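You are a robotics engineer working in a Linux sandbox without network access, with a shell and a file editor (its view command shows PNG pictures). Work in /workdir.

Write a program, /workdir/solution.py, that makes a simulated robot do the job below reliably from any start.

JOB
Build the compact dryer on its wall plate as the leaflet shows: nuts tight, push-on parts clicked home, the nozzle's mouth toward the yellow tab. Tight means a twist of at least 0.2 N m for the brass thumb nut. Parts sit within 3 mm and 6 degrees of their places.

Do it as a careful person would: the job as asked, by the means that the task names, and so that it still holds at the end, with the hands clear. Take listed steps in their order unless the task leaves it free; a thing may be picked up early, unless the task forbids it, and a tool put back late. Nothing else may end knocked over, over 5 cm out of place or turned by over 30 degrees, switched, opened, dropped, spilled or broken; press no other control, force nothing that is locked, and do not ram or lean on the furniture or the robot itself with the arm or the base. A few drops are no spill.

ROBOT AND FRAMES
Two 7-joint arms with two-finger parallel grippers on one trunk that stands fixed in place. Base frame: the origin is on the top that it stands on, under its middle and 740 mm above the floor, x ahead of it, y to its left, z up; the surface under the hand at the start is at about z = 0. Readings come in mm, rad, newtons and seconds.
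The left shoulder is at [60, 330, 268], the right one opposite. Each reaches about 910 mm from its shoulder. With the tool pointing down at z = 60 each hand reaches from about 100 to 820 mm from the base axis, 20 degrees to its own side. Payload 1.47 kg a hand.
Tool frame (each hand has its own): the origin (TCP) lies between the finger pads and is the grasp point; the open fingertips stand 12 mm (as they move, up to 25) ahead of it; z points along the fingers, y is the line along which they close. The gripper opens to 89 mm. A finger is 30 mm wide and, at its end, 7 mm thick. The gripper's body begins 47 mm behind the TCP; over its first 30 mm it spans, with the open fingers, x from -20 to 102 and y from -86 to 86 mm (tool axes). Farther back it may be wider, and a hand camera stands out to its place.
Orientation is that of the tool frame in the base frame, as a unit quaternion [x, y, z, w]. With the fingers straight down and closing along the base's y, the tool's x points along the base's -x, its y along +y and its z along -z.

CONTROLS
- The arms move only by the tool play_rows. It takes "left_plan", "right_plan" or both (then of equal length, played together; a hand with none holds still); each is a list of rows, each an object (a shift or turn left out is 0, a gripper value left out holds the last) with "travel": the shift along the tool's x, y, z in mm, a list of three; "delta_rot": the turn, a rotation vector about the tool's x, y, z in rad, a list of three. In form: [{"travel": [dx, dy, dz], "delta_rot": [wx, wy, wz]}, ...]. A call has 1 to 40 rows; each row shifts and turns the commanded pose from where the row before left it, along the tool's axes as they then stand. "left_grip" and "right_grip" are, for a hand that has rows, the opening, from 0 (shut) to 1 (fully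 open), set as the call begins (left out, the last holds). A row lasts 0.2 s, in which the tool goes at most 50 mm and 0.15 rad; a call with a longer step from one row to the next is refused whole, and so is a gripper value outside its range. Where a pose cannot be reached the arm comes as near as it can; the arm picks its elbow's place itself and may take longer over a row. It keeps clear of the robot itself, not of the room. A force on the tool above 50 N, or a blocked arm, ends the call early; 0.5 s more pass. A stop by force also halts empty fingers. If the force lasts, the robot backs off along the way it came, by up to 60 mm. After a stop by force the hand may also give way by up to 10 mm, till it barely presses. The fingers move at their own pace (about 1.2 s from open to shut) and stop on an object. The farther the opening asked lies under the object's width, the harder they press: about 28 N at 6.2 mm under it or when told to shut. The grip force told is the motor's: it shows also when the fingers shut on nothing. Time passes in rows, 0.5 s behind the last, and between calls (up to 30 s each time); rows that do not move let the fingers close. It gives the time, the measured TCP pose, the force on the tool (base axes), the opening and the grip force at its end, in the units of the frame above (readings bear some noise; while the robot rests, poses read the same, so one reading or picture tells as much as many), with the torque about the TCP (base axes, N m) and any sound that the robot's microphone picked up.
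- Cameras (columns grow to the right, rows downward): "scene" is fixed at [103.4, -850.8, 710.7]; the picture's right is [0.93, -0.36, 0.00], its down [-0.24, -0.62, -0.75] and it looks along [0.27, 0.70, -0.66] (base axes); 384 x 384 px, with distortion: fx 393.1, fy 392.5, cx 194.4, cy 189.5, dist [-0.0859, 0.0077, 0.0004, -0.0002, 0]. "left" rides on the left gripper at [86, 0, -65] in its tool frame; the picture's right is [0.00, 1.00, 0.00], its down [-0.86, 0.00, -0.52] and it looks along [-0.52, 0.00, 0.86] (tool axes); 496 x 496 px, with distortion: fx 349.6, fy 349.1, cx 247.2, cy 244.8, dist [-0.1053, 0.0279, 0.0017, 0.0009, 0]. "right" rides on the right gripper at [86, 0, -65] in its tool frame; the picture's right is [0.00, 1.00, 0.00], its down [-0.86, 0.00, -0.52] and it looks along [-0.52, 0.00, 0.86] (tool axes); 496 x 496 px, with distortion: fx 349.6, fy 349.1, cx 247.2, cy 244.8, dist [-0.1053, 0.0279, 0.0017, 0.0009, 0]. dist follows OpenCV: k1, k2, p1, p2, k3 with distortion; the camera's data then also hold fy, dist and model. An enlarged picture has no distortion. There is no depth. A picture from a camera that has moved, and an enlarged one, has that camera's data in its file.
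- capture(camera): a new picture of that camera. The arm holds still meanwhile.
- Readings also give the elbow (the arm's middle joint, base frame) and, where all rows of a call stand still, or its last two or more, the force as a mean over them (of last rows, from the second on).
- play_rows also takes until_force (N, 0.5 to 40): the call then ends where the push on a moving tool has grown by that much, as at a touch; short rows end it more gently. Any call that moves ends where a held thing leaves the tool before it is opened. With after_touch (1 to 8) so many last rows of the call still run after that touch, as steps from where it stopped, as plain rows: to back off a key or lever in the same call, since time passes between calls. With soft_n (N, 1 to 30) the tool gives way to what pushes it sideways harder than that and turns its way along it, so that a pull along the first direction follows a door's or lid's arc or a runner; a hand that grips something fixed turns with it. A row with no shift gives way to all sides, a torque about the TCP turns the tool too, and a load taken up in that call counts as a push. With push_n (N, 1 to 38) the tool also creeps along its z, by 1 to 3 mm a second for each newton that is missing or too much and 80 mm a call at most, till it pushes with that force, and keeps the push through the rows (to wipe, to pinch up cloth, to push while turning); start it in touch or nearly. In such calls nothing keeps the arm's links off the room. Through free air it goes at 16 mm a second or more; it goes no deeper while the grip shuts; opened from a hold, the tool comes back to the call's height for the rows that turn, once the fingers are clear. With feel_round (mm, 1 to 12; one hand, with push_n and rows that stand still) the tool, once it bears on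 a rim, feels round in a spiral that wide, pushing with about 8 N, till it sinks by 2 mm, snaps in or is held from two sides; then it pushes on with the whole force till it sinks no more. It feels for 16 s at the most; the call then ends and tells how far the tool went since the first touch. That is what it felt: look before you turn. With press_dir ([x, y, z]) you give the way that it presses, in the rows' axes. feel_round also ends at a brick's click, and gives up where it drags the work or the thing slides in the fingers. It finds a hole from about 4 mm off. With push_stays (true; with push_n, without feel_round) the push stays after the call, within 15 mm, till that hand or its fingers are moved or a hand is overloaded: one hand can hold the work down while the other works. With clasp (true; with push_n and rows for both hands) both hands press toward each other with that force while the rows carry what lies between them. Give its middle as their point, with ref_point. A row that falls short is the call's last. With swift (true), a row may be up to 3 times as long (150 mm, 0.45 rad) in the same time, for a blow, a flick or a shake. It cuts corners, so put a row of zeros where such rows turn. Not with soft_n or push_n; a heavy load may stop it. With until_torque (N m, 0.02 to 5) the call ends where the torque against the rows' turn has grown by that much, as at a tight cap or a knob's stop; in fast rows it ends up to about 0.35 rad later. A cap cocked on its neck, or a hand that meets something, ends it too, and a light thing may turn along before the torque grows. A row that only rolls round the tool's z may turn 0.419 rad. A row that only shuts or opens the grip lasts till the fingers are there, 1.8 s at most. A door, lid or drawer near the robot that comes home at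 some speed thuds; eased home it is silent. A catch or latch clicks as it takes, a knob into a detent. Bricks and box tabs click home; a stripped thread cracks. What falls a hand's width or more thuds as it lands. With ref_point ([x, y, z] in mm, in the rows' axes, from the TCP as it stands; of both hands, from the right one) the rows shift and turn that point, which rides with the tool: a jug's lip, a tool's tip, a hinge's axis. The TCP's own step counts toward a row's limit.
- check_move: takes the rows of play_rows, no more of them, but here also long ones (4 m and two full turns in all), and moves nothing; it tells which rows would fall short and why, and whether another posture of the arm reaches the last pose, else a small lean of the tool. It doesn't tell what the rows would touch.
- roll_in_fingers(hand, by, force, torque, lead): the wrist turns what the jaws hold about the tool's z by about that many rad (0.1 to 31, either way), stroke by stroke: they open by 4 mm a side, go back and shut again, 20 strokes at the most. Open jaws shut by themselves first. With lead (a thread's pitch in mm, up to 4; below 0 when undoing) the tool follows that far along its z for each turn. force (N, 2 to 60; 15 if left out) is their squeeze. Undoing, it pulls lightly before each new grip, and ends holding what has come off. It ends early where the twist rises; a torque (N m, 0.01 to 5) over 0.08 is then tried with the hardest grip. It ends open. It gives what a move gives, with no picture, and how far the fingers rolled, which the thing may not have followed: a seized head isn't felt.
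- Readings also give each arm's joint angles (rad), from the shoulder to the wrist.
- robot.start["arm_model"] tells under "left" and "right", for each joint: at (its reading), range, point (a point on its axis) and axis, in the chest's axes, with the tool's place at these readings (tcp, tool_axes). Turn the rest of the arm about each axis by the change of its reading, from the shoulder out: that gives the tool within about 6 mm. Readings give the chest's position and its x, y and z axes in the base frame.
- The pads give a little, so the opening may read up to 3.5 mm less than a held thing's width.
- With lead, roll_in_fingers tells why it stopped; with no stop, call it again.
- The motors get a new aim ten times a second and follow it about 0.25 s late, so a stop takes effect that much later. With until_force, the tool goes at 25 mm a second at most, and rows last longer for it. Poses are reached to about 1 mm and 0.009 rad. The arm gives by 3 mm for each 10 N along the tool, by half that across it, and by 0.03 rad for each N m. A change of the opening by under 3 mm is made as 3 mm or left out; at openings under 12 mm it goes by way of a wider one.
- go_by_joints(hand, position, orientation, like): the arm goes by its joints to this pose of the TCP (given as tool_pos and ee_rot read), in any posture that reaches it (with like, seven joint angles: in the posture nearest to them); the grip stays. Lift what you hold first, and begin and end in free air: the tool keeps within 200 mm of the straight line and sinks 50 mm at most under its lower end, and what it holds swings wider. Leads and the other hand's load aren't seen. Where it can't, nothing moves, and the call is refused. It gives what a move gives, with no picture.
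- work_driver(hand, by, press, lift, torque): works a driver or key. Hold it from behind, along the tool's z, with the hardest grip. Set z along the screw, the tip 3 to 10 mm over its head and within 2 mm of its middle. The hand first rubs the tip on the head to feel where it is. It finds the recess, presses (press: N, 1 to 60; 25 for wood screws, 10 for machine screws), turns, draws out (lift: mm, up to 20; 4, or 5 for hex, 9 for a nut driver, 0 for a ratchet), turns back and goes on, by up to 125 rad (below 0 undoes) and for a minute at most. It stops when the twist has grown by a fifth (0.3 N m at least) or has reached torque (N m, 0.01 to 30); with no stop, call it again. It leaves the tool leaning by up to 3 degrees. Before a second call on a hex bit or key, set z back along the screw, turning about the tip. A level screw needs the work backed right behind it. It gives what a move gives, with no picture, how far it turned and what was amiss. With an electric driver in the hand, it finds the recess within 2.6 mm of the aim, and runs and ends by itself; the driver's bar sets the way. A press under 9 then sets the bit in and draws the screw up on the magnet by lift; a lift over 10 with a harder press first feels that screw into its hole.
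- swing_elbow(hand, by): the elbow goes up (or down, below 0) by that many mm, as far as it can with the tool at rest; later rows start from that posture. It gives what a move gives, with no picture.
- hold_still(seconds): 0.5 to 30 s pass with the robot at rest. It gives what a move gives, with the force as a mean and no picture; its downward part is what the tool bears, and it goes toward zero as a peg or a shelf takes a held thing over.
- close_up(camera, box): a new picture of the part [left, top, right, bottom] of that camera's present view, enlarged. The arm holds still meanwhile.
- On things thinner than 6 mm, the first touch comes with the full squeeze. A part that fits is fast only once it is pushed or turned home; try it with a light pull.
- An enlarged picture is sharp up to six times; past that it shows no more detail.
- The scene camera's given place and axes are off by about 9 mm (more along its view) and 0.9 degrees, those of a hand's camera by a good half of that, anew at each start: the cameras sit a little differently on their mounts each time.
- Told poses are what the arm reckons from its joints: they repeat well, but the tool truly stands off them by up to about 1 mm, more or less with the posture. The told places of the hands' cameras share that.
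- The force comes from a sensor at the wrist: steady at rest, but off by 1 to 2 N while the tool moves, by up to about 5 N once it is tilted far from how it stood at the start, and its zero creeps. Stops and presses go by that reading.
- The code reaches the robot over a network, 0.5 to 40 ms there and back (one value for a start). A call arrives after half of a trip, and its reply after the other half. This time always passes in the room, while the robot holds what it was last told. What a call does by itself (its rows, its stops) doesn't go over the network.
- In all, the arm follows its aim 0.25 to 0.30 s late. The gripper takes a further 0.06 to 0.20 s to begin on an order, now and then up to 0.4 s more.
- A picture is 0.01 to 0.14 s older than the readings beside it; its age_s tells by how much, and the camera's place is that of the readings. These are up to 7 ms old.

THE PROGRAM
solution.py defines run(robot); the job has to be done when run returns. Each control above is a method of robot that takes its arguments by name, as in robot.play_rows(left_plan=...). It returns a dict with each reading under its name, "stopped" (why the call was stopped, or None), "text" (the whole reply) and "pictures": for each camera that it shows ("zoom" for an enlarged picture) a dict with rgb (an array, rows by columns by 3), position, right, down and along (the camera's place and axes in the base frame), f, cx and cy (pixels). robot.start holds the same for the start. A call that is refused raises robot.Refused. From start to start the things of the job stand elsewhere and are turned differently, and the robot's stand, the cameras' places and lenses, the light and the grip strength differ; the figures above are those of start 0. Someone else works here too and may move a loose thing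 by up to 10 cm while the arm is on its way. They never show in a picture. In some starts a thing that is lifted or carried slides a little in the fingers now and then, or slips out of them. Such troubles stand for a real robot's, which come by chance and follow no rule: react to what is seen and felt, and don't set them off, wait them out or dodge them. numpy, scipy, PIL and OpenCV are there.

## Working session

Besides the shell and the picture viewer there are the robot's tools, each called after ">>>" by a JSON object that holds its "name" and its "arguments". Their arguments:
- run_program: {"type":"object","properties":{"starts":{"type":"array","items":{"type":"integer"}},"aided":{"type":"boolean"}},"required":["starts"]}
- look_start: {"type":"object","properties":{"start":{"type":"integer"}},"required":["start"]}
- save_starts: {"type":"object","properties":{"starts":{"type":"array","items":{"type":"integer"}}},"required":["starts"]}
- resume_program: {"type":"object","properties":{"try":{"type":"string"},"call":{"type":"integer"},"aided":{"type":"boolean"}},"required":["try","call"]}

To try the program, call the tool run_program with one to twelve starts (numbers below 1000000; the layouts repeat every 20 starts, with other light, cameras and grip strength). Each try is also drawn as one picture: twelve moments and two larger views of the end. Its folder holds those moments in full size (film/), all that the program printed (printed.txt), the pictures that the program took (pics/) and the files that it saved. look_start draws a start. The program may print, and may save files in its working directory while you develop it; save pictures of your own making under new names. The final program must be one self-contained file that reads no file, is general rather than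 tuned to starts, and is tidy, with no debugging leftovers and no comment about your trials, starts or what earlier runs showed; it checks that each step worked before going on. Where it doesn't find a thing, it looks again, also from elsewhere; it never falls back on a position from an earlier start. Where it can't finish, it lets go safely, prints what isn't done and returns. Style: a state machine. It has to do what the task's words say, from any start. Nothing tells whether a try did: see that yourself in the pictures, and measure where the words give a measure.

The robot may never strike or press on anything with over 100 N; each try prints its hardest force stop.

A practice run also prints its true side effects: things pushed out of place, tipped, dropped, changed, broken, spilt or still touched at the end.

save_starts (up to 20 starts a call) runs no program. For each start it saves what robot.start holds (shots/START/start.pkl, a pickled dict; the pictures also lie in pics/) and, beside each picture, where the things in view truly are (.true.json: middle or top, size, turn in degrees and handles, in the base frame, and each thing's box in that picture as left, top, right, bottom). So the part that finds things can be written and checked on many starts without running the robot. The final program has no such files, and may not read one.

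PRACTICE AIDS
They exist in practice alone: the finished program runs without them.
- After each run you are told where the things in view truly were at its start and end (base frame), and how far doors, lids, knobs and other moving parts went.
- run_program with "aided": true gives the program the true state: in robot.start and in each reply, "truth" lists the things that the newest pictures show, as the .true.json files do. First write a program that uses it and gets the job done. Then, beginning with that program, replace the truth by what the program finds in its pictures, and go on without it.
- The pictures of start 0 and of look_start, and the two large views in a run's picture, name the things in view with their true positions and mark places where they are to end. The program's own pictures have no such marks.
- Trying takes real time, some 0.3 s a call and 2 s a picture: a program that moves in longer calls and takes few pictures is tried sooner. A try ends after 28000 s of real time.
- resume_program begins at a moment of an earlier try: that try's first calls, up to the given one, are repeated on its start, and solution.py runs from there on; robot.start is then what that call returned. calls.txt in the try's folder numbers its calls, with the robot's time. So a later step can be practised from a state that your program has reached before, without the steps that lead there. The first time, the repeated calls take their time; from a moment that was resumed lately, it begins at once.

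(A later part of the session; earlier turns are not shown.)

```bash
cd /workdir; ls; ls src dev runs; wc -l src/*.py dev/*.py
```

```text
__pycache__
dev
pics
runs
shots
solution.py
src
start0
dev:
_all.py
base0.py
cal0.pkl
dbg.py
m_cal.py
m_parts.py
m_plate.py
m_plate2.py
mk.sh
mont.py
mountL0.pkl
t_survey.py
tools.py

runs:
002_start1
003_start0
004_start0
005_start0
006_start0
007_start0

src:
a_geometry.py
b_things.py
c_vision.py
e_arm.py
  201 src/a_geometry.py
  215 src/b_things.py
  171 src/c_vision.py
  265 src/e_arm.py
  852 dev/_all.py
   93 dev/base0.py
   24 dev/dbg.py
   11 dev/m_cal.py
   80 dev/m_parts.py
   20 dev/m_plate.py
   17 dev/m_plate2.py
   12 dev/mont.py
   15 dev/t_survey.py
   77 dev/tools.py
 2053 total
```

```bash
cd /workdir; cat src/a_geometry.py src/b_things.py
```

```text
import functools
import itertools

import cv2
import numpy as np
from scipy import ndimage
from scipy.spatial import ConvexHull
from scipy.spatial.transform import Rotation

# ---------------------------------------------------------------------------
# Poses: 4 x 4 matrices, lengths in mm, angles in degrees unless named rad
# ---------------------------------------------------------------------------

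X, Y, Z = np.eye(3)


def frame(position=(0, 0, 0), axes=None):
    pose = np.eye(4)
    pose[:3, 3] = position
    if axes is not None:
        pose[:3, :3] = axes
    return pose


def shift(x=0.0, y=0.0, z=0.0):
    return frame((x, y, z))


def spin(rotvec):
    return cv2.Rodrigues(np.asarray(rotvec, float))[0]


def turn(axis, degrees):
    return frame(axes=spin(np.asarray(axis) * np.radians(degrees)))


def rotvec_of(axes):
    return Rotation.from_matrix(axes[:3, :3]).as_rotvec()


def invert(pose):
    return frame(-pose[:3, :3].T @ pose[:3, 3], pose[:3, :3].T)


def place(pose, points):
    return np.asarray(points, float) @ pose[:3, :3].T + pose[:3, 3]


def nudge(pose, step):
    """The pose shifted by step[:3] and turned about its own origin by step[3:] (rad), in the outer axes."""
    return frame(pose[:3, 3] + step[:3], spin(step[3:]) @ pose[:3, :3])


def between(start, end, share):
    return nudge(start, share * np.r_[end[:3, 3] - start[:3, 3], rotvec_of(end @ invert(start))])


def gap(a, b):
    """Distance (mm) and angle (degrees) between two poses."""
    return np.linalg.norm(a[:3, 3] - b[:3, 3]), np.degrees(np.linalg.norm(rotvec_of(a @ invert(b))))


def heading(vector):
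    return np.degrees(np.arctan2(vector[1], vector[0]))


def wrap(degrees):
    return (degrees + 180) % 360 - 180


def unit(vectors):
    return vectors / np.maximum(np.linalg.norm(vectors, axis=-1, keepdims=True), 1e-9)


def circle(radius, z, at=(0, 0), count=24):
    angles = np.arange(count) * 2 * np.pi / count
    return np.c_[at[0] + radius * np.cos(angles), at[1] + radius * np.sin(angles), np.full(count, float(z))]


def rectangle(length, width, z, at=(0, 0)):
    return np.array([[at[0] + i * length / 2, at[1] + j * width / 2, z]
                     for i, j in ((-1, -1), (1, -1), (1, 1), (-1, 1))], float)


def brick(xs, ys, zs):
    return np.array(list(itertools.product(xs, ys, zs)), float)


class Solid:
    """A convex body, given by its corners, with a convex hole if it has one."""

    SKIN = 0.2

    def __init__(self, corners, hole=None):
        self.corners = np.asarray(corners, float)
        self.planes = self.planes_of(self.corners)
        self.hole = None if hole is None else self.planes_of(hole)

    @staticmethod
    def planes_of(corners):
        return np.unique(ConvexHull(corners).equations.round(5), axis=0)

    @staticmethod
    def passage(planes, points, rays, skin):
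        """Where each ray enters and leaves the body, as shares of its length."""
        height = points @ planes[:, :3].T + planes[:, 3] + skin
        slope = rays @ planes[:, :3].T
        slope[np.abs(slope) < 1e-9] = 1e-9
        crossing = -height / slope
        return np.where(slope < 0, crossing, 0).max(1).clip(0), np.where(slope > 0, crossing, 1).min(1)

    def hides(self, points, eye):
        enter, leave = self.passage(self.planes, points, eye - points, self.SKIN)
        hidden = enter < leave
        if self.hole is not None:
            hole_enter, hole_leave = self.passage(self.hole, points, eye - points, -self.SKIN)
            hidden &= (hole_enter > enter) | (hole_leave < leave)
        return hidden

    def distance(self, points):
        """A lower bound of each point's distance from the body, negative inside."""
        return (points @ self.planes[:, :3].T + self.planes[:, 3]).max(1)


class Shape:
    """What a thing looks like (its edges and round walls) and the room it takes (its solids)."""

    def __init__(self, spacing=2.0):
        self.spacing = spacing
        self.points = np.zeros((0, 3))
        self.tangents = np.zeros((0, 3))
        self.walls = np.zeros((0, 5))
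        self.solids = []

    def count(self, length):
        return max(2, int(round(length / self.spacing)))

    def add(self, points, tangents):
        self.points = np.vstack([self.points, points])
        self.tangents = np.vstack([self.tangents, np.broadcast_to(tangents, points.shape)])

    def line(self, start, end):
        start, end = np.asarray(start, float), np.asarray(end, float)
        count = self.count(np.linalg.norm(end - start))
        self.add(start + np.outer((np.arange(count) + 0.5) / count, end - start), unit(end - start))

    def loop(self, corners):
        for start, end in zip(corners, np.roll(corners, -1, axis=0)):
            self.line(start, end)

    def ring(self, radius, z, at=(0, 0), pose=np.eye(4)):
        points = circle(radius, z, at, max(12, self.count(2 * np.pi * radius)))
        self.add(place(pose, points), np.cross(Z, unit(points - (*at, z))) @ pose[:3, :3].T)

    def lathe(self, profile, at=(0, 0), bore=None, rings=None):
        """A round body from its outline of (radius, z); rings picks the corners of it that show as edges."""
        for index in range(len(profile)) if rings is None else rings:
            self.ring(*profile[index], at)
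        for (r0, z0), (r1, z1) in zip(profile, profile[1:]):
            if z1 - z0 > 3.5:
                count = self.count(z1 - z0)
                share = (np.arange(count) + 0.5) / count
                self.walls = np.vstack([self.walls, np.c_[np.tile(at, (count, 1)), r0 + (r1 - r0) * share,
                                                          z0 + (z1 - z0) * share,
                                                          np.full(count, (r1 - r0) / (z1 - z0))]])
        hole = bore and np.vstack([circle(bore * 1.01, z, at) for z in (profile[0][1] - 1, profile[-1][1] + 1)])
        self.solids.append(Solid(np.vstack([circle(r, z, at) for r, z in profile]), hole))

    def prism(self, layers, hole=None):
        """A body with flat faces from its horizontal sections, lowest first."""
        for layer in layers:
            self.loop(layer)
        for lower, upper in zip(layers, layers[1:]):
            if upper[0, 2] - lower[0, 2] > 5:
                for start, end in zip(lower, upper):
                    self.line(start, end)
        self.solids.append(Solid(np.vstack(layers), hole))

    def corners(self):
        return np.vstack([solid.corners for solid in self.solids])

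    def edges(self, eye):
        """Edge points and their directions for an eye at this place: sharp edges and the outlines of walls."""
        points, tangents = [self.points], [self.tangents]
        centre, (radius, z, slope) = self.walls[:, :2], self.walls[:, 2:].T
        toward = eye[:2] - centre
        cosine = (radius + slope * (eye[2] - z)) / np.maximum(np.linalg.norm(toward, axis=1), 1e-6)
        shows = np.abs(cosine) < 0.95
        for side in (-1, 1):
            angle = np.arctan2(toward[:, 1], toward[:, 0]) + side * np.arccos(cosine.clip(-1, 1))
            out = np.c_[np.cos(angle), np.sin(angle)]
            points.append(np.c_[centre + radius[:, None] * out, z][shows])
            tangents.append(unit(np.c_[slope[:, None] * out, np.ones(len(z))])[shows])
        return np.vstack(points), np.vstack(tangents)

    def hides(self, points, eye):
        hidden = np.zeros(len(points), bool)
        for solid in self.solids:
            hidden[~hidden] = solid.hides(points[~hidden], eye)
        return hidden


# ---------------------------------------------------------------------------
# The things. Each has its origin under its middle, z up, and x away from the yellow tab once it is fitted.
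# ---------------------------------------------------------------------------

PLATE_TOP = 4.0
STUDS = ((36, -32), (36, 76))
POST_TOP, STUD_TOP = 66.6, 82.0


def plate_shape():
    shape = Shape(3.0)
    shape.prism([rectangle(184, 204, z) for z in (0, PLATE_TOP)])
    shape.prism([rectangle(16, 60, z, (-100, 0)) for z in (0, PLATE_TOP - 0.4)])
    for at, outer, inner, top in (((-50, 0), 24.4, 21, 20.2), ((36, 22), 27, 24, 20), ((-12, -66), 17.1, 14.1, 22)):
        shape.lathe([(outer, PLATE_TOP), (outer, top)], at, bore=inner)
        shape.ring(inner, PLATE_TOP, at)
        shape.ring(inner + 0.6, top - 0.6, at)
    for at, length, width, top in (((48, -68), 43, 35, 16), ((-60, -60), 23, 39, 14), ((-50, 62), 33, 21, 16)):
        hole = [rectangle(length - 5.8, width - 5.8, z, at) for z in (PLATE_TOP, top + 1)]
        shape.prism([rectangle(length, width, z, at) for z in (PLATE_TOP, top)], np.vstack(hole))
        shape.loop(hole[0])
    for at in STUDS:
        shape.lathe([(6, PLATE_TOP), (6, POST_TOP)], at)
        shape.lathe([(3, POST_TOP), (3, STUD_TOP - 1), (2, STUD_TOP)], at, rings=[2])
    for side in (-1, 1):
        shape.solids.append(Solid(brick((80 * side, 84 * side), (-39, 51), (PLATE_TOP, 18))))
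        shape.solids.append(Solid(brick((-29, 15), (90 * side, 94 * side), (PLATE_TOP, 18))))
    return shape


def block_shape(length, width, height):
    shape = Shape(1.5)
    shape.prism([rectangle(length - 2.4, width - 2.4, 0), rectangle(length, width, 2), rectangle(length, width, height)])
    return shape


def panel(x, ys, zs):
    return np.array([[x, ys[i], zs[j]] for i, j in ((0, 0), (1, 0), (1, 1), (0, 1))], float)


def fuse_shape():
    shape = block_shape(26, 14, 32)
    shape.loop(rectangle(18, 6.2, 32.1))
    return shape


def terminal_shape():
    shape = block_shape(16, 32, 28)
    for y in (-10, 0, 10):
        shape.ring(3.1, 28.1, (0, y))
    return shape


def timer_shape():
    shape = block_shape(36, 28, 42)
    shape.ring(8, 42.1)
    for x in (-18.1, 18.1):
        shape.loop(panel(x, (-12, 12), (20, 36)))
    return shape


def motor_shape():
    shape = Shape(1.5)
    shape.lathe([(21.5, 0), (23, 1.5), (23, 34.4), (21.5, 35.9)], rings=[1, 2, 3])
    shape.lathe([(6, 35.9), (6, 37.2)], rings=[1])
    shape.lathe([(3, 37.2), (3, 52), (2, 53)], rings=[2])
    for radius, z in ((23, 17.5), (23, 29.5), (18.8, 35.9), (11.1, 35.9)):
        shape.ring(radius, z)
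    return shape


def capacitor_shape():
    shape = Shape(1.5)
    shape.lathe([(12.4, 0), (13.5, 1.1), (13.5, 50.9), (12.4, 52)], rings=[1, 2])
    for radius, z in ((13.5, 42), (13.5, 47.9), (10.8, 52.1)):
        shape.ring(radius, z)
    return shape


def fan_shape():
    shape = Shape(1.5)
    shape.lathe([(28, 0), (28, 21.6)], bore=22.4)
    shape.lathe([(8, 2), (8, 18.1)], rings=[1])
    shape.lathe([(27.5, 0), (27.5, 2.2)], rings=[])
    for radius, z in ((22.4, 21.6), (28, 2.3), (28, 20.1), (3.4, 18.1)):
        shape.ring(radius, z)
    return shape


def housing_shape():
    shape = Shape(2.0)
    shape.lathe([(34, 0), (34, 45), (33, 46)], rings=[0, 1])
    shape.lathe([(20, 46), (20, 60)], bore=17, rings=[1])
    shape.ring(17, 60)
    shape.prism([rectangle(28, 30, z, (-44, -16)) for z in (2, 32)])
    for side in (-1, 1):
        shape.lathe([(9.5, 42.5), (9.5, 46)], (0, 54 * side), bore=4)
        shape.ring(4, 46, (0, 54 * side))
        shape.solids.append(Solid(brick((-8, 8), (30 * side, 49 * side), (42.5, 46.5))))
        for x in (-8, 8):
            shape.line((x, 34 * side, 46), (x, 48 * side, 46))
    return shape


def nut_shape():
    shape = Shape(1.0)
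    shape.lathe([(7.6, 0), (7.6, 8.9)], rings=[0])
    shape.lathe([(12.4, 8.9), (12.4, 18.8), (11.5, 19.8)], rings=[0, 2])
    shape.ring(3.4, 19.8)
    return shape


def heater_shape():
    shape = Shape(1.5)
    shape.lathe([(18.4, 0), (20, 1.6), (20, 78)], rings=[1, 2])
    shape.ring(20, 16)
    shape.ring(17, 78)
    return shape


def filter_shape():
    shape = Shape(1.5)
    shape.lathe([(26.45, 0), (26.45, 18)])
    for radius in (5, 10, 15, 20):
        shape.ring(radius, 18)
    return shape


COVER_TOP = 98.0
COLLAR, BEZEL = (-50, 0), (-50, 56)


def cover_shape():
    shape = Shape(3.0)
    corners = [np.vstack([circle(radius, z, corner[:2], 12) for corner in rectangle(159, 179, 0)])
               for radius, z in ((8, 0), (8, COVER_TOP - 3.5), (5.5, COVER_TOP - 0.5))]
    shape.solids.append(Solid(np.vstack(corners)))
    for z, inset in ((0, 0), (COVER_TOP - 1.5, 1)):
        for side in (-1, 1):
            shape.line((side * (87.5 - inset), -86, z), (side * (87.5 - inset), 86, z))
            shape.line((-76, side * (97.5 - inset), z), (76, side * (97.5 - inset), z))
    for slot in range(7):
        shape.loop(rectangle(2.7, 65, COVER_TOP - 0.3, (15 + 7 * slot, 22)))
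    shape.spacing = 1.5
    shape.lathe([(22, COVER_TOP), (22, 112)], COLLAR, bore=19)
    shape.ring(19, 112, COLLAR)
    shape.ring(19, COVER_TOP, COLLAR)
    shape.lathe([(14.5, COVER_TOP), (14.5, 106.3)], BEZEL, bore=10)
    shape.ring(10, 106.3, BEZEL)
    return shape


def button_shape():
    shape = Shape(1.0)
    shape.lathe([(9.5, 0), (9.5, 7.9)], rings=[0])
    shape.lathe([(14, 7.9), (14, 16.4), (12, 18.4)])
    return shape


def nozzle_shape():
    shape = Shape(1.5)
    shape.lathe([(27, 0), (27, 17.4), (26, 26), (23, 36.8), (12, 41), (1, 42)], rings=[0, 1, 3])
    shape.solids.append(Solid(brick((-37, -10), (-16.7, 16.7), (20.6, 37.6))))
    shape.loop(panel(-37, (-16.7, 16.7), (20.6, 37.6)))
    for side in (-1, 1):
        shape.line((-36, 16.7 * side, 37.6), (-17, 16.7 * side, 37.6))
    for y in range(-12, 13, 6):
        shape.loop(panel(-37.2, (y - 2.1, y + 2.1), (21.8, 35)))
    return shape


def leaflet_shape():
    """The leaflet on its stand, with the origin at the middle of its foot."""
    shape = Shape(8.0)
    shape.loop(np.array([[0, -210, 0], [0, 210, 0], [153, 210, 265], [153, -210, 265]], float))
    for x in range(0, 150, 10):
        shape.solids.append(Solid(brick((x + 3, 195), (-210, 210), (0, min(1.73 * (x + 3), 265)))))
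    return shape


def fingertip(width):
    """How far the fingertips stand ahead of the tool's origin at this opening."""
    return np.interp(width, (0, 22, 44.5, 66.3, 88.7), (24.5, 25.2, 23.4, 19.4, 12.2))


def gripper_shape(width):
    """The gripper with its camera, in the tool's frame."""
    shape, tip, pad = Shape(), fingertip(width), width / 2
    for side in (-1, 1):
        link = [(pad + 3, tip - 42), (pad + 19, tip - 42), (pad + 49, tip - 66), (pad + 44, tip - 84), (20, -90)]
        shape.solids += [Solid(brick((-15, 15), (side * pad, side * (pad + 7.5)), (tip - 11, tip))),
                         Solid(brick((-15, 15), (side * pad, side * (pad + 15)), (tip - 48, tip - 11))),
                         Solid([(x, side * y, z) for x in (-10, 10) for y, z in link])]
    camera = [(109, -85), (98, -67), (72, -83), (84, -101)]
    shape.solids += [Solid(np.vstack([rectangle(40, 104, -46), rectangle(76, 104, -145)])),
                     Solid(np.vstack([circle(40, z, count=10) for z in (-145, -290)])),
                     Solid(brick((-12, 12), (-57, 57), (-180, -152))),
                     Solid(brick((-60, -30), (-18, 18), (-122, -81))),
                     Solid([(x, y, z) for y in (-16, 16) for x, z in camera]),
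                     Solid([(x, y, z) for y in (-6, 6) for x, z in ((80, -88), (80, -102), (35, -112), (35, -130))])]
    return shape


def skin(shape, spacing):
    """Points all over the shape's solids, about that far apart."""
    points = []
    for solid in shape.solids:
        for a, b, c in solid.corners[ConvexHull(solid.corners).simplices]:
            steps = int(max(np.linalg.norm(a - b), np.linalg.norm(b - c), np.linalg.norm(c - a)) / spacing) + 1
            shares = np.array([(i, j, steps - i - j) for i in range(steps + 1) for j in range(steps + 1 - i)]) / steps
            points.append(shares @ (a, b, c))
    points = np.vstack(points)
    return np.vstack([shape.corners(), points[np.unique((points / spacing).round(), axis=0, return_index=True)[1]]])
```

```bash
cd /workdir; cat src/c_vision.py; cat dev/dbg.py dev/t_survey.py dev/tools.py dev/mk.sh
```

```text
# ---------------------------------------------------------------------------
# Pictures, and fitting a shape's edges to them
# ---------------------------------------------------------------------------

class View:
    """One picture, freed of distortion, with the place of its camera and the things that block its sight."""

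    def __init__(self, picture, mount=np.eye(4), blockers=()):
        self.rgb = np.ascontiguousarray(picture["rgb"])
        self.focal = float(picture["f"])
        self.centre = np.array([picture["cx"], picture["cy"]], float)
        if picture.get("dist") is not None:
            lens = np.array([[self.focal, 0, self.centre[0]], [0, picture["fy"], self.centre[1]], [0, 0, 1]])
            ideal = np.array([[self.focal, 0, self.centre[0]], [0, self.focal, self.centre[1]], [0, 0, 1]])
            self.rgb = cv2.undistort(self.rgb, lens, np.asarray(picture["dist"], float), None, ideal)
        axes = Rotation.from_matrix(np.array([picture["right"], picture["down"], picture["along"]]).T).as_matrix()
        self.told = frame(picture["position"], axes)
        self.pose = self.told @ mount
        self.blockers = list(blockers)
        self.size = np.array(self.rgb.shape[1::-1])
        self.blurred = {}

    @property
    def eye(self):
        return self.pose[:3, 3]

    def pixels(self, local):
        return self.centre + self.focal * local[..., :2] / np.maximum(local[..., 2:], 1.0)

    def project(self, points):
        return self.pixels(place(invert(self.pose), points))

    def on_level(self, pixels, z):
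        """The points at height z that these pixels show."""
        flat = (np.asarray(pixels, float) - self.centre) / self.focal
        rays = np.concatenate([flat, np.ones(flat.shape[:-1] + (1,))], -1) @ self.pose[:3, :3].T
        return self.eye + rays * ((z - self.eye[2]) / np.minimum(rays[..., 2], -1e-3))[..., None]

    def contains(self, pixels, margin=2):
        return np.all((pixels >= margin) & (pixels <= self.size - 1 - margin), axis=-1)

    def blocked(self, points):
        hidden = np.zeros(len(points), bool)
        for shape, pose in self.blockers:
            back = invert(pose)
            hidden |= shape.hides(place(back, points), place(back, self.eye))
        return hidden

    def tone(self, step):
        """The picture with its dark tones stretched, smoothed for sampling every step pixels."""
        level = max(0, int(round(2 * np.log2(step))))
        if level not in self.blurred:
            tone = np.sqrt(self.rgb.astype(np.float32) / 255 + 0.02)
            self.blurred[level] = cv2.GaussianBlur(tone, (0, 0), 0.75 * 2 ** (level / 2))
        return self.blurred[level]


def sample(image, pixels):
    pixels = pixels.astype(np.float32)
    return cv2.remap(image, pixels[..., 0], pixels[..., 1], cv2.INTER_LINEAR, borderMode=cv2.BORDER_REPLICATE)


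class Match:
    """The visible edge points of a shape in one view, each with the picture's edge nearest to it."""

    FAINT, CLEAR = 0.008, 0.035

    def __init__(self, view, shape, pose, reach):
        eye = place(invert(pose), view.eye)
        points, tangents = shape.edges(eye)
        world = place(pose, points)
        pixels = view.project(world)
        along = view.project(world + 0.1 * tangents @ pose[:3, :3].T) - pixels
        depth = place(invert(view.pose), world)[:, 2]
        seen = view.contains(pixels, 4) & (depth > 20) & (np.linalg.norm(along, axis=1) * depth > 0.02 * view.focal)
        seen[seen] = ~shape.hides(points[seen], eye)
        seen[seen] = ~view.blocked(world[seen])
        self.view, self.index, self.points = view, np.flatnonzero(seen), points[seen]
        along, pixels = unit(along[seen]), pixels[seen]
        self.normals = along[:, ::-1] * (1, -1)
        self.scale = view.focal / np.median(depth[seen] if seen.any() else 300)
        self.span = max(reach * self.scale, 2.5)
        self.offsets, self.weights = self.search(pixels, along) if seen.any() else (np.zeros(0), np.zeros(0))
        self.targets = pixels + self.offsets[:, None] * self.normals

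    def search(self, pixels, along):
        step = max(1.0, self.span / 9)
        half = int(np.ceil(self.span / step)) + 2
        across = np.arange(-half, half + 1) * step
        line = pixels[:, None] + across[None, :, None] * self.normals[:, None]
        tone = self.view.tone(step)
        profile = sum(sample(tone, line + k * step * along[:, None]) for k in (-1.5, 0, 1.5)) / 3
        slope = np.linalg.norm(profile[:, 2:] - profile[:, :-2], axis=2)
        before, here, after = slope[:, :-2], slope[:, 1:-1], slope[:, 2:]
        strength = np.tanh((here - self.FAINT).clip(0) / self.CLEAR) * ((here >= before) & (here > after))
        offsets = across[2:-2] + step * 0.5 * (before - after) / np.minimum(before - 2 * here + after, -1e-6)
        merit = strength * (1 + here.clip(0, 0.3)) * np.exp(-2 * (across[2:-2] / self.span) ** 2)
        best = np.arange(len(pixels)), merit.argmax(1)
        return offsets[best].clip(-self.span, self.span), strength[best]

    def misses(self, pose, camera=None):
        """How far (pixels) each point lies from its edge, with the shape and the camera at these poses."""
        local = place(invert(self.view.pose if camera is None else camera) @ pose, self.points)
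        return ((self.view.pixels(local) - self.targets) * self.normals).sum(1)

    def support(self):
        """For each point, from 0 to 1, how well an edge of the picture bears it out."""
        return self.weights * np.exp(-0.5 * (self.offsets / max(0.3 * self.scale, 0.8)) ** 2)


def solve(misses, matches, values, doubt, rounds=3):
    """Robust least squares: misses(values) gives the matches' misses; doubt is each value's prior spread."""
    weights = np.concatenate([match.weights for match in matches])
    widths = np.concatenate([np.full(len(match.weights), 0.3 * match.span) for match in matches])
    for _ in range(rounds):
        now = misses(values)
        slopes = np.array([(misses(values + 1e-4 * step) - now) / 1e-4 for step in np.diag(doubt)]).T
        trust = weights / (widths ** 2 + now ** 2) ** 2 * widths ** 2
        normal = slopes.T @ (slopes * trust[:, None]) + np.eye(len(values))
        values = values - doubt * np.linalg.solve(normal, slopes.T @ (trust * now) + values / doubt)
    return values


ON_TABLE = np.array([20, 20, 0.05, 1e-4, 1e-4, 0.5])
ANYHOW = np.array([10, 10, 10, 0.2, 0.2, 0.3])


def fit(shape, views, pose, doubt=ON_TABLE, reaches=(5, 3, 2, 1.2, 0.8), axes=np.eye(3)):
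    """Move the shape till its edges lie on the pictures'. Returns the pose and the share of edges borne out.

    doubt says how far it may shift along, and turn about, the given axes; reaches are the search widths (mm).
    """
    def moved(values):
        return nudge(pose, np.r_[axes @ values[:3], axes @ values[3:]])

    values = np.zeros(6)
    for reach in reaches:
        matches = [Match(view, shape, moved(values), reach) for view in views]
        values = solve(lambda v: np.concatenate([match.misses(moved(v)) for match in matches]),
                       matches, values, np.asarray(doubt, float))
    return moved(values), agreement(shape, views, moved(values))


def agreement(shape, views, pose):
    support = np.concatenate([Match(view, shape, pose, 0.8).support() for view in views])
    return support.sum() / max(len(support), 30)


def calibrate(shape, views, pose, pose_doubt, reaches=(6, 4, 3, 2, 1.5, 1, 0.8)):
    """Find how a hand's camera sits on its mount, and its true focal length, from views of one fixed thing."""
    focals = [view.focal for view in views]
    doubt = np.r_[pose_doubt, 3, 3, 3, 0.012, 0.012, 0.012, 0.01, np.tile([0.3] * 3 + [0.001] * 3, len(views))]
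    values = np.zeros(len(doubt))

    def arrange(v):
        mount = nudge(np.eye(4), v[6:12])
        for view, focal, wobble in zip(views, focals, v[13:].reshape(-1, 6)):
            view.pose, view.focal = nudge(view.told @ mount, wobble), focal * (1 + v[12])
        return nudge(pose, v[:6]), mount

    def misses(v):
        placed = arrange(v)[0]
        return np.concatenate([match.misses(placed) for match in matches])

    for reach in reaches:
        matches = [Match(view, shape, arrange(values)[0], reach) for view in views]
        values = solve(misses, matches, values, doubt, rounds=2)
    placed, mount = arrange(values)
    return placed, mount, 1 + values[12], agreement(shape, views, placed)


# ---- development aids (not in the final program)
import pickle, time as _time
_LOG = open("log.txt", "w")
def log(*a): _LOG.write(" ".join(str(np.round(x, 2)) if isinstance(x, (np.ndarray, float)) else str(x) for x in a) + "\n"); _LOG.flush()
np.set_printoptions(precision=2, suppress=True, linewidth=200)
class Spy:
    def __init__(s, robot): s._r = robot; s.Refused = robot.Refused; s.start = robot.start; s.n = 0; s.truth = robot.start.get("truth")
    def __getattr__(s, name):
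        f = getattr(s._r, name)
        def g(**k):
            s.n += 1
            try: r = f(**k)
            except s.Refused as e: log(f"  #{s.n} {name} REFUSED", e); raise
            if r.get("truth"): s.truth = r["truth"]
            h = k.get("hand") or ("left" if "left_plan" in k else "right")
            if name == "check_move":
                if "short" in r["text"]: log(f"  #{s.n} check:", r["text"][:200])
            elif "time_s" in r:
                extra = [l for l in r["text"].split("\n") if not l.startswith(("left_", "right_", "chest", "time_s", "left joints", "right joints"))]
                log(f"  #{s.n} t{r['time_s']} {name[:4]} {h[0]}", {a: (len(b) if a.endswith("plan") else round(b, 2) if isinstance(b, float) else b) for a, b in k.items() if a not in ("position", "orientation", "like", "hand")},
                    r[h + "_tool_pos"], "F", r[h + "_wrist_force"], "w", r[h + "_gripper_width"], "j", np.round(r[h + "_joint angles"], 1)[[2, 4, 6]], " | ".join(extra))
            return r
        return g
def run(robot):
    robot=Spy(robot); arms={s:Arm(robot,s) for s in ('left','right')}; room=Room([])
    for a in arms.values(): a.move(shift(z=430-a.pose[2,3])@a.pose)
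    out=[]
    def park(s):
        k=1 if s=='left' else -1
        log('park',arms[s].travel(arms[s].chain.compose([50*k,430,430,0,0,0]),room))
    park('right')
    for s,ys in (('left',(100,430)),('right',(-500,-180))):
        a=arms[s]
        for y in ys:
            log('go',a.travel(viewpoint((340,y,0),520,0,180),room))
            r=robot.capture(camera=s); out.append((s,a.pose,r['pictures'][s],r.get('truth')))
        if s=='left': park('left')
    pickle.dump(out,open('survey.pkl','wb'))
import sys,glob,pickle,json,os
_src=''.join(open(f).read() for f in sorted(glob.glob('/workdir/src/*.py')))
exec(compile(_src,'/workdir/dev/_all.py','exec'),globals()); open('/workdir/dev/_all.py','w').write(_src)
np.set_printoptions(precision=2,suppress=True,linewidth=200)
def ld(f): return pickle.load(open(f,'rb'))
def overlay(view,items,S=1.5,g=0.75,reach=0.8,dots=True):
    im=cv2.resize((255*(view.rgb[:,:,::-1]/255.)**g).astype('uint8'),None,fx=S,fy=S,interpolation=cv2.INTER_CUBIC)
    for shape,pose in items:
        m=Match(view,shape,pose,reach); px=(view.project(place(pose,m.points))+0.5)*S-0.5
        for p,s in zip(px,m.support()):
            cv2.circle(im,tuple((p*16).round().astype(int).tolist()),18,(0,255,0) if s>0.5 else (255,0,255),-1,cv2.LINE_AA,4)
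    return im
def mont(ims,cols,size,out='/workdir/pics/a.png',labels=None):
    o=[]
    for k,i in enumerate(ims):
        s=size/max(i.shape[:2]); i=cv2.resize(i,None,fx=s,fy=s,interpolation=cv2.INTER_AREA if s<1 else cv2.INTER_CUBIC)
        c=np.zeros((size,size,3),'uint8'); c[:i.shape[0],:i.shape[1]]=i[:size,:size]
        if labels: cv2.putText(c,str(labels[k]),(3,14),0,0.5,(0,0,0),3);cv2.putText(c,str(labels[k]),(3,14),0,0.5,(255,255,255),1)
        o.append(c)
    while len(o)%cols: o.append(o[0]*0)
    cv2.imwrite(out,np.vstack([np.hstack(o[i:i+cols]) for i in range(0,len(o),cols)]))
class Frozen(Shape):
    rec=[]; pos=None
    def count(s,l):
        if Frozen.pos is None: n=Shape.count(s,l); Frozen.rec.append(n); return n
        Frozen.pos+=1; return Frozen.rec[Frozen.pos-1]
def measure(build,dims,views,pose,free_mount=False,mount=np.eye(4),reaches=(3,2,1.5,1,.8,.6,.6),pdoubt=(5,5,.05,1e-4,1e-4,.1),ddoubt=1.0,jitter=False):
    """refine dims (dict) of build(Shape, dims)"""
    keys=list(dims); d0=np.array([dims[k] for k in keys],float); nd=len(keys)
    doubt=np.r_[np.full(nd,ddoubt),pdoubt,np.array([5,5,5,.02,.02,.02,.01])*(1 if free_mount else 1e-5)]
    grp=None
    if jitter:
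        grp=[];eyes=[]
        for v in views:
            j=[i for i,e in enumerate(eyes) if np.linalg.norm(e-v.told[:3,3])<3]
            if not j: eyes.append(v.told[:3,3]); j=[len(eyes)-1]
            grp.append(j[0])
        doubt=np.r_[doubt,np.full(3*len(eyes),jitter)]
    vals=np.zeros(len(doubt)); f0=[v.focal for v in views]; cache={}
    def shape_of(v):
        key=v[:nd].tobytes()
        if key not in cache:
            if len(cache)==0: Frozen.rec=[];Frozen.pos=None
            else: Frozen.pos=0
            cache[key]=build(Frozen,dict(zip(keys,d0+v[:nd])))
        return cache[key]
    def setup(v):
        M=nudge(mount,v[nd+6:nd+12])
        for i,(w,f) in enumerate(zip(views,f0)):
            w.pose=w.told@M; w.focal=f*(1+v[nd+12])
            if grp: w.pose=shift(*v[nd+13+3*grp[i]:][:3])@w.pose
        return shape_of(v),nudge(pose,v[nd:nd+6]),M
    for reach in reaches:
        sh,P,M=setup(vals); ms=[Match(w,sh,P,reach) for w in views]; eyes_=[place(invert(P),w.eye) for w in views]
        def misses(v):
            sh,P,M=setup(v); o=[]
            for m,e in zip(ms,eyes_):
                m.points=sh.edges(e)[0][m.index]; o.append(m.misses(P))
            return np.concatenate(o)
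        vals=solve(misses,ms,vals,doubt,2)
    sh,P,M=setup(vals)
    print('dims',{k:round(float(x),2) for k,x in zip(keys,d0+vals[:nd])})
    print('pose',P[:3,3],round(heading(P[:3,0]),2),'agree',round(agreement(sh,views,P),3))
    if free_mount: print('mount',M[:3,3],np.degrees(rotvec_of(M)),'focal',round(vals[nd+12],4))
    if grp: print('jit',vals[nd+13:].reshape(-1,3).ravel())
    return sh,P,M
def rect(view,pose,z,half,S,grid=10,g=0.7):
    a=np.arange(-half,half,1/S); U,W=np.meshgrid(a,a,indexing='ij')
    px=view.project(place(pose,np.dstack([U,W,np.full(U.shape,z)]).reshape(-1,3))).reshape(len(a),len(a),2)
    im=(255*(sample(view.rgb,px)[:,:,::-1]/255.)**g).astype('uint8'); o=im.copy()
    for k in range(-int(half/grid),int(half/grid)+1):
        p=int(round((k*grid+half)*S)); c=(0,0,255) if k==0 else (255,255,0)
        cv2.line(o,(p,0),(p,len(a)),c,1); cv2.line(o,(0,p),(len(a),p),c,1)
    im=cv2.addWeighted(im,0.7,o,0.3,0)
    for k in range(-int(half/grid),int(half/grid)+1,2):
        p=int(round((k*grid+half)*S)); cv2.putText(im,str(k*grid),(p-10,12),0,0.4,(0,0,255),1); cv2.putText(im,str(k*grid),(0,p+4),0,0.4,(0,0,255),1)
    return im
#!/bin/bash
# mk.sh extra.py ... : library + extras -> solution.py
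cd /workdir; cat src/[a-y]*.py "$@" > solution.py; python3 -m py_compile solution.py
```

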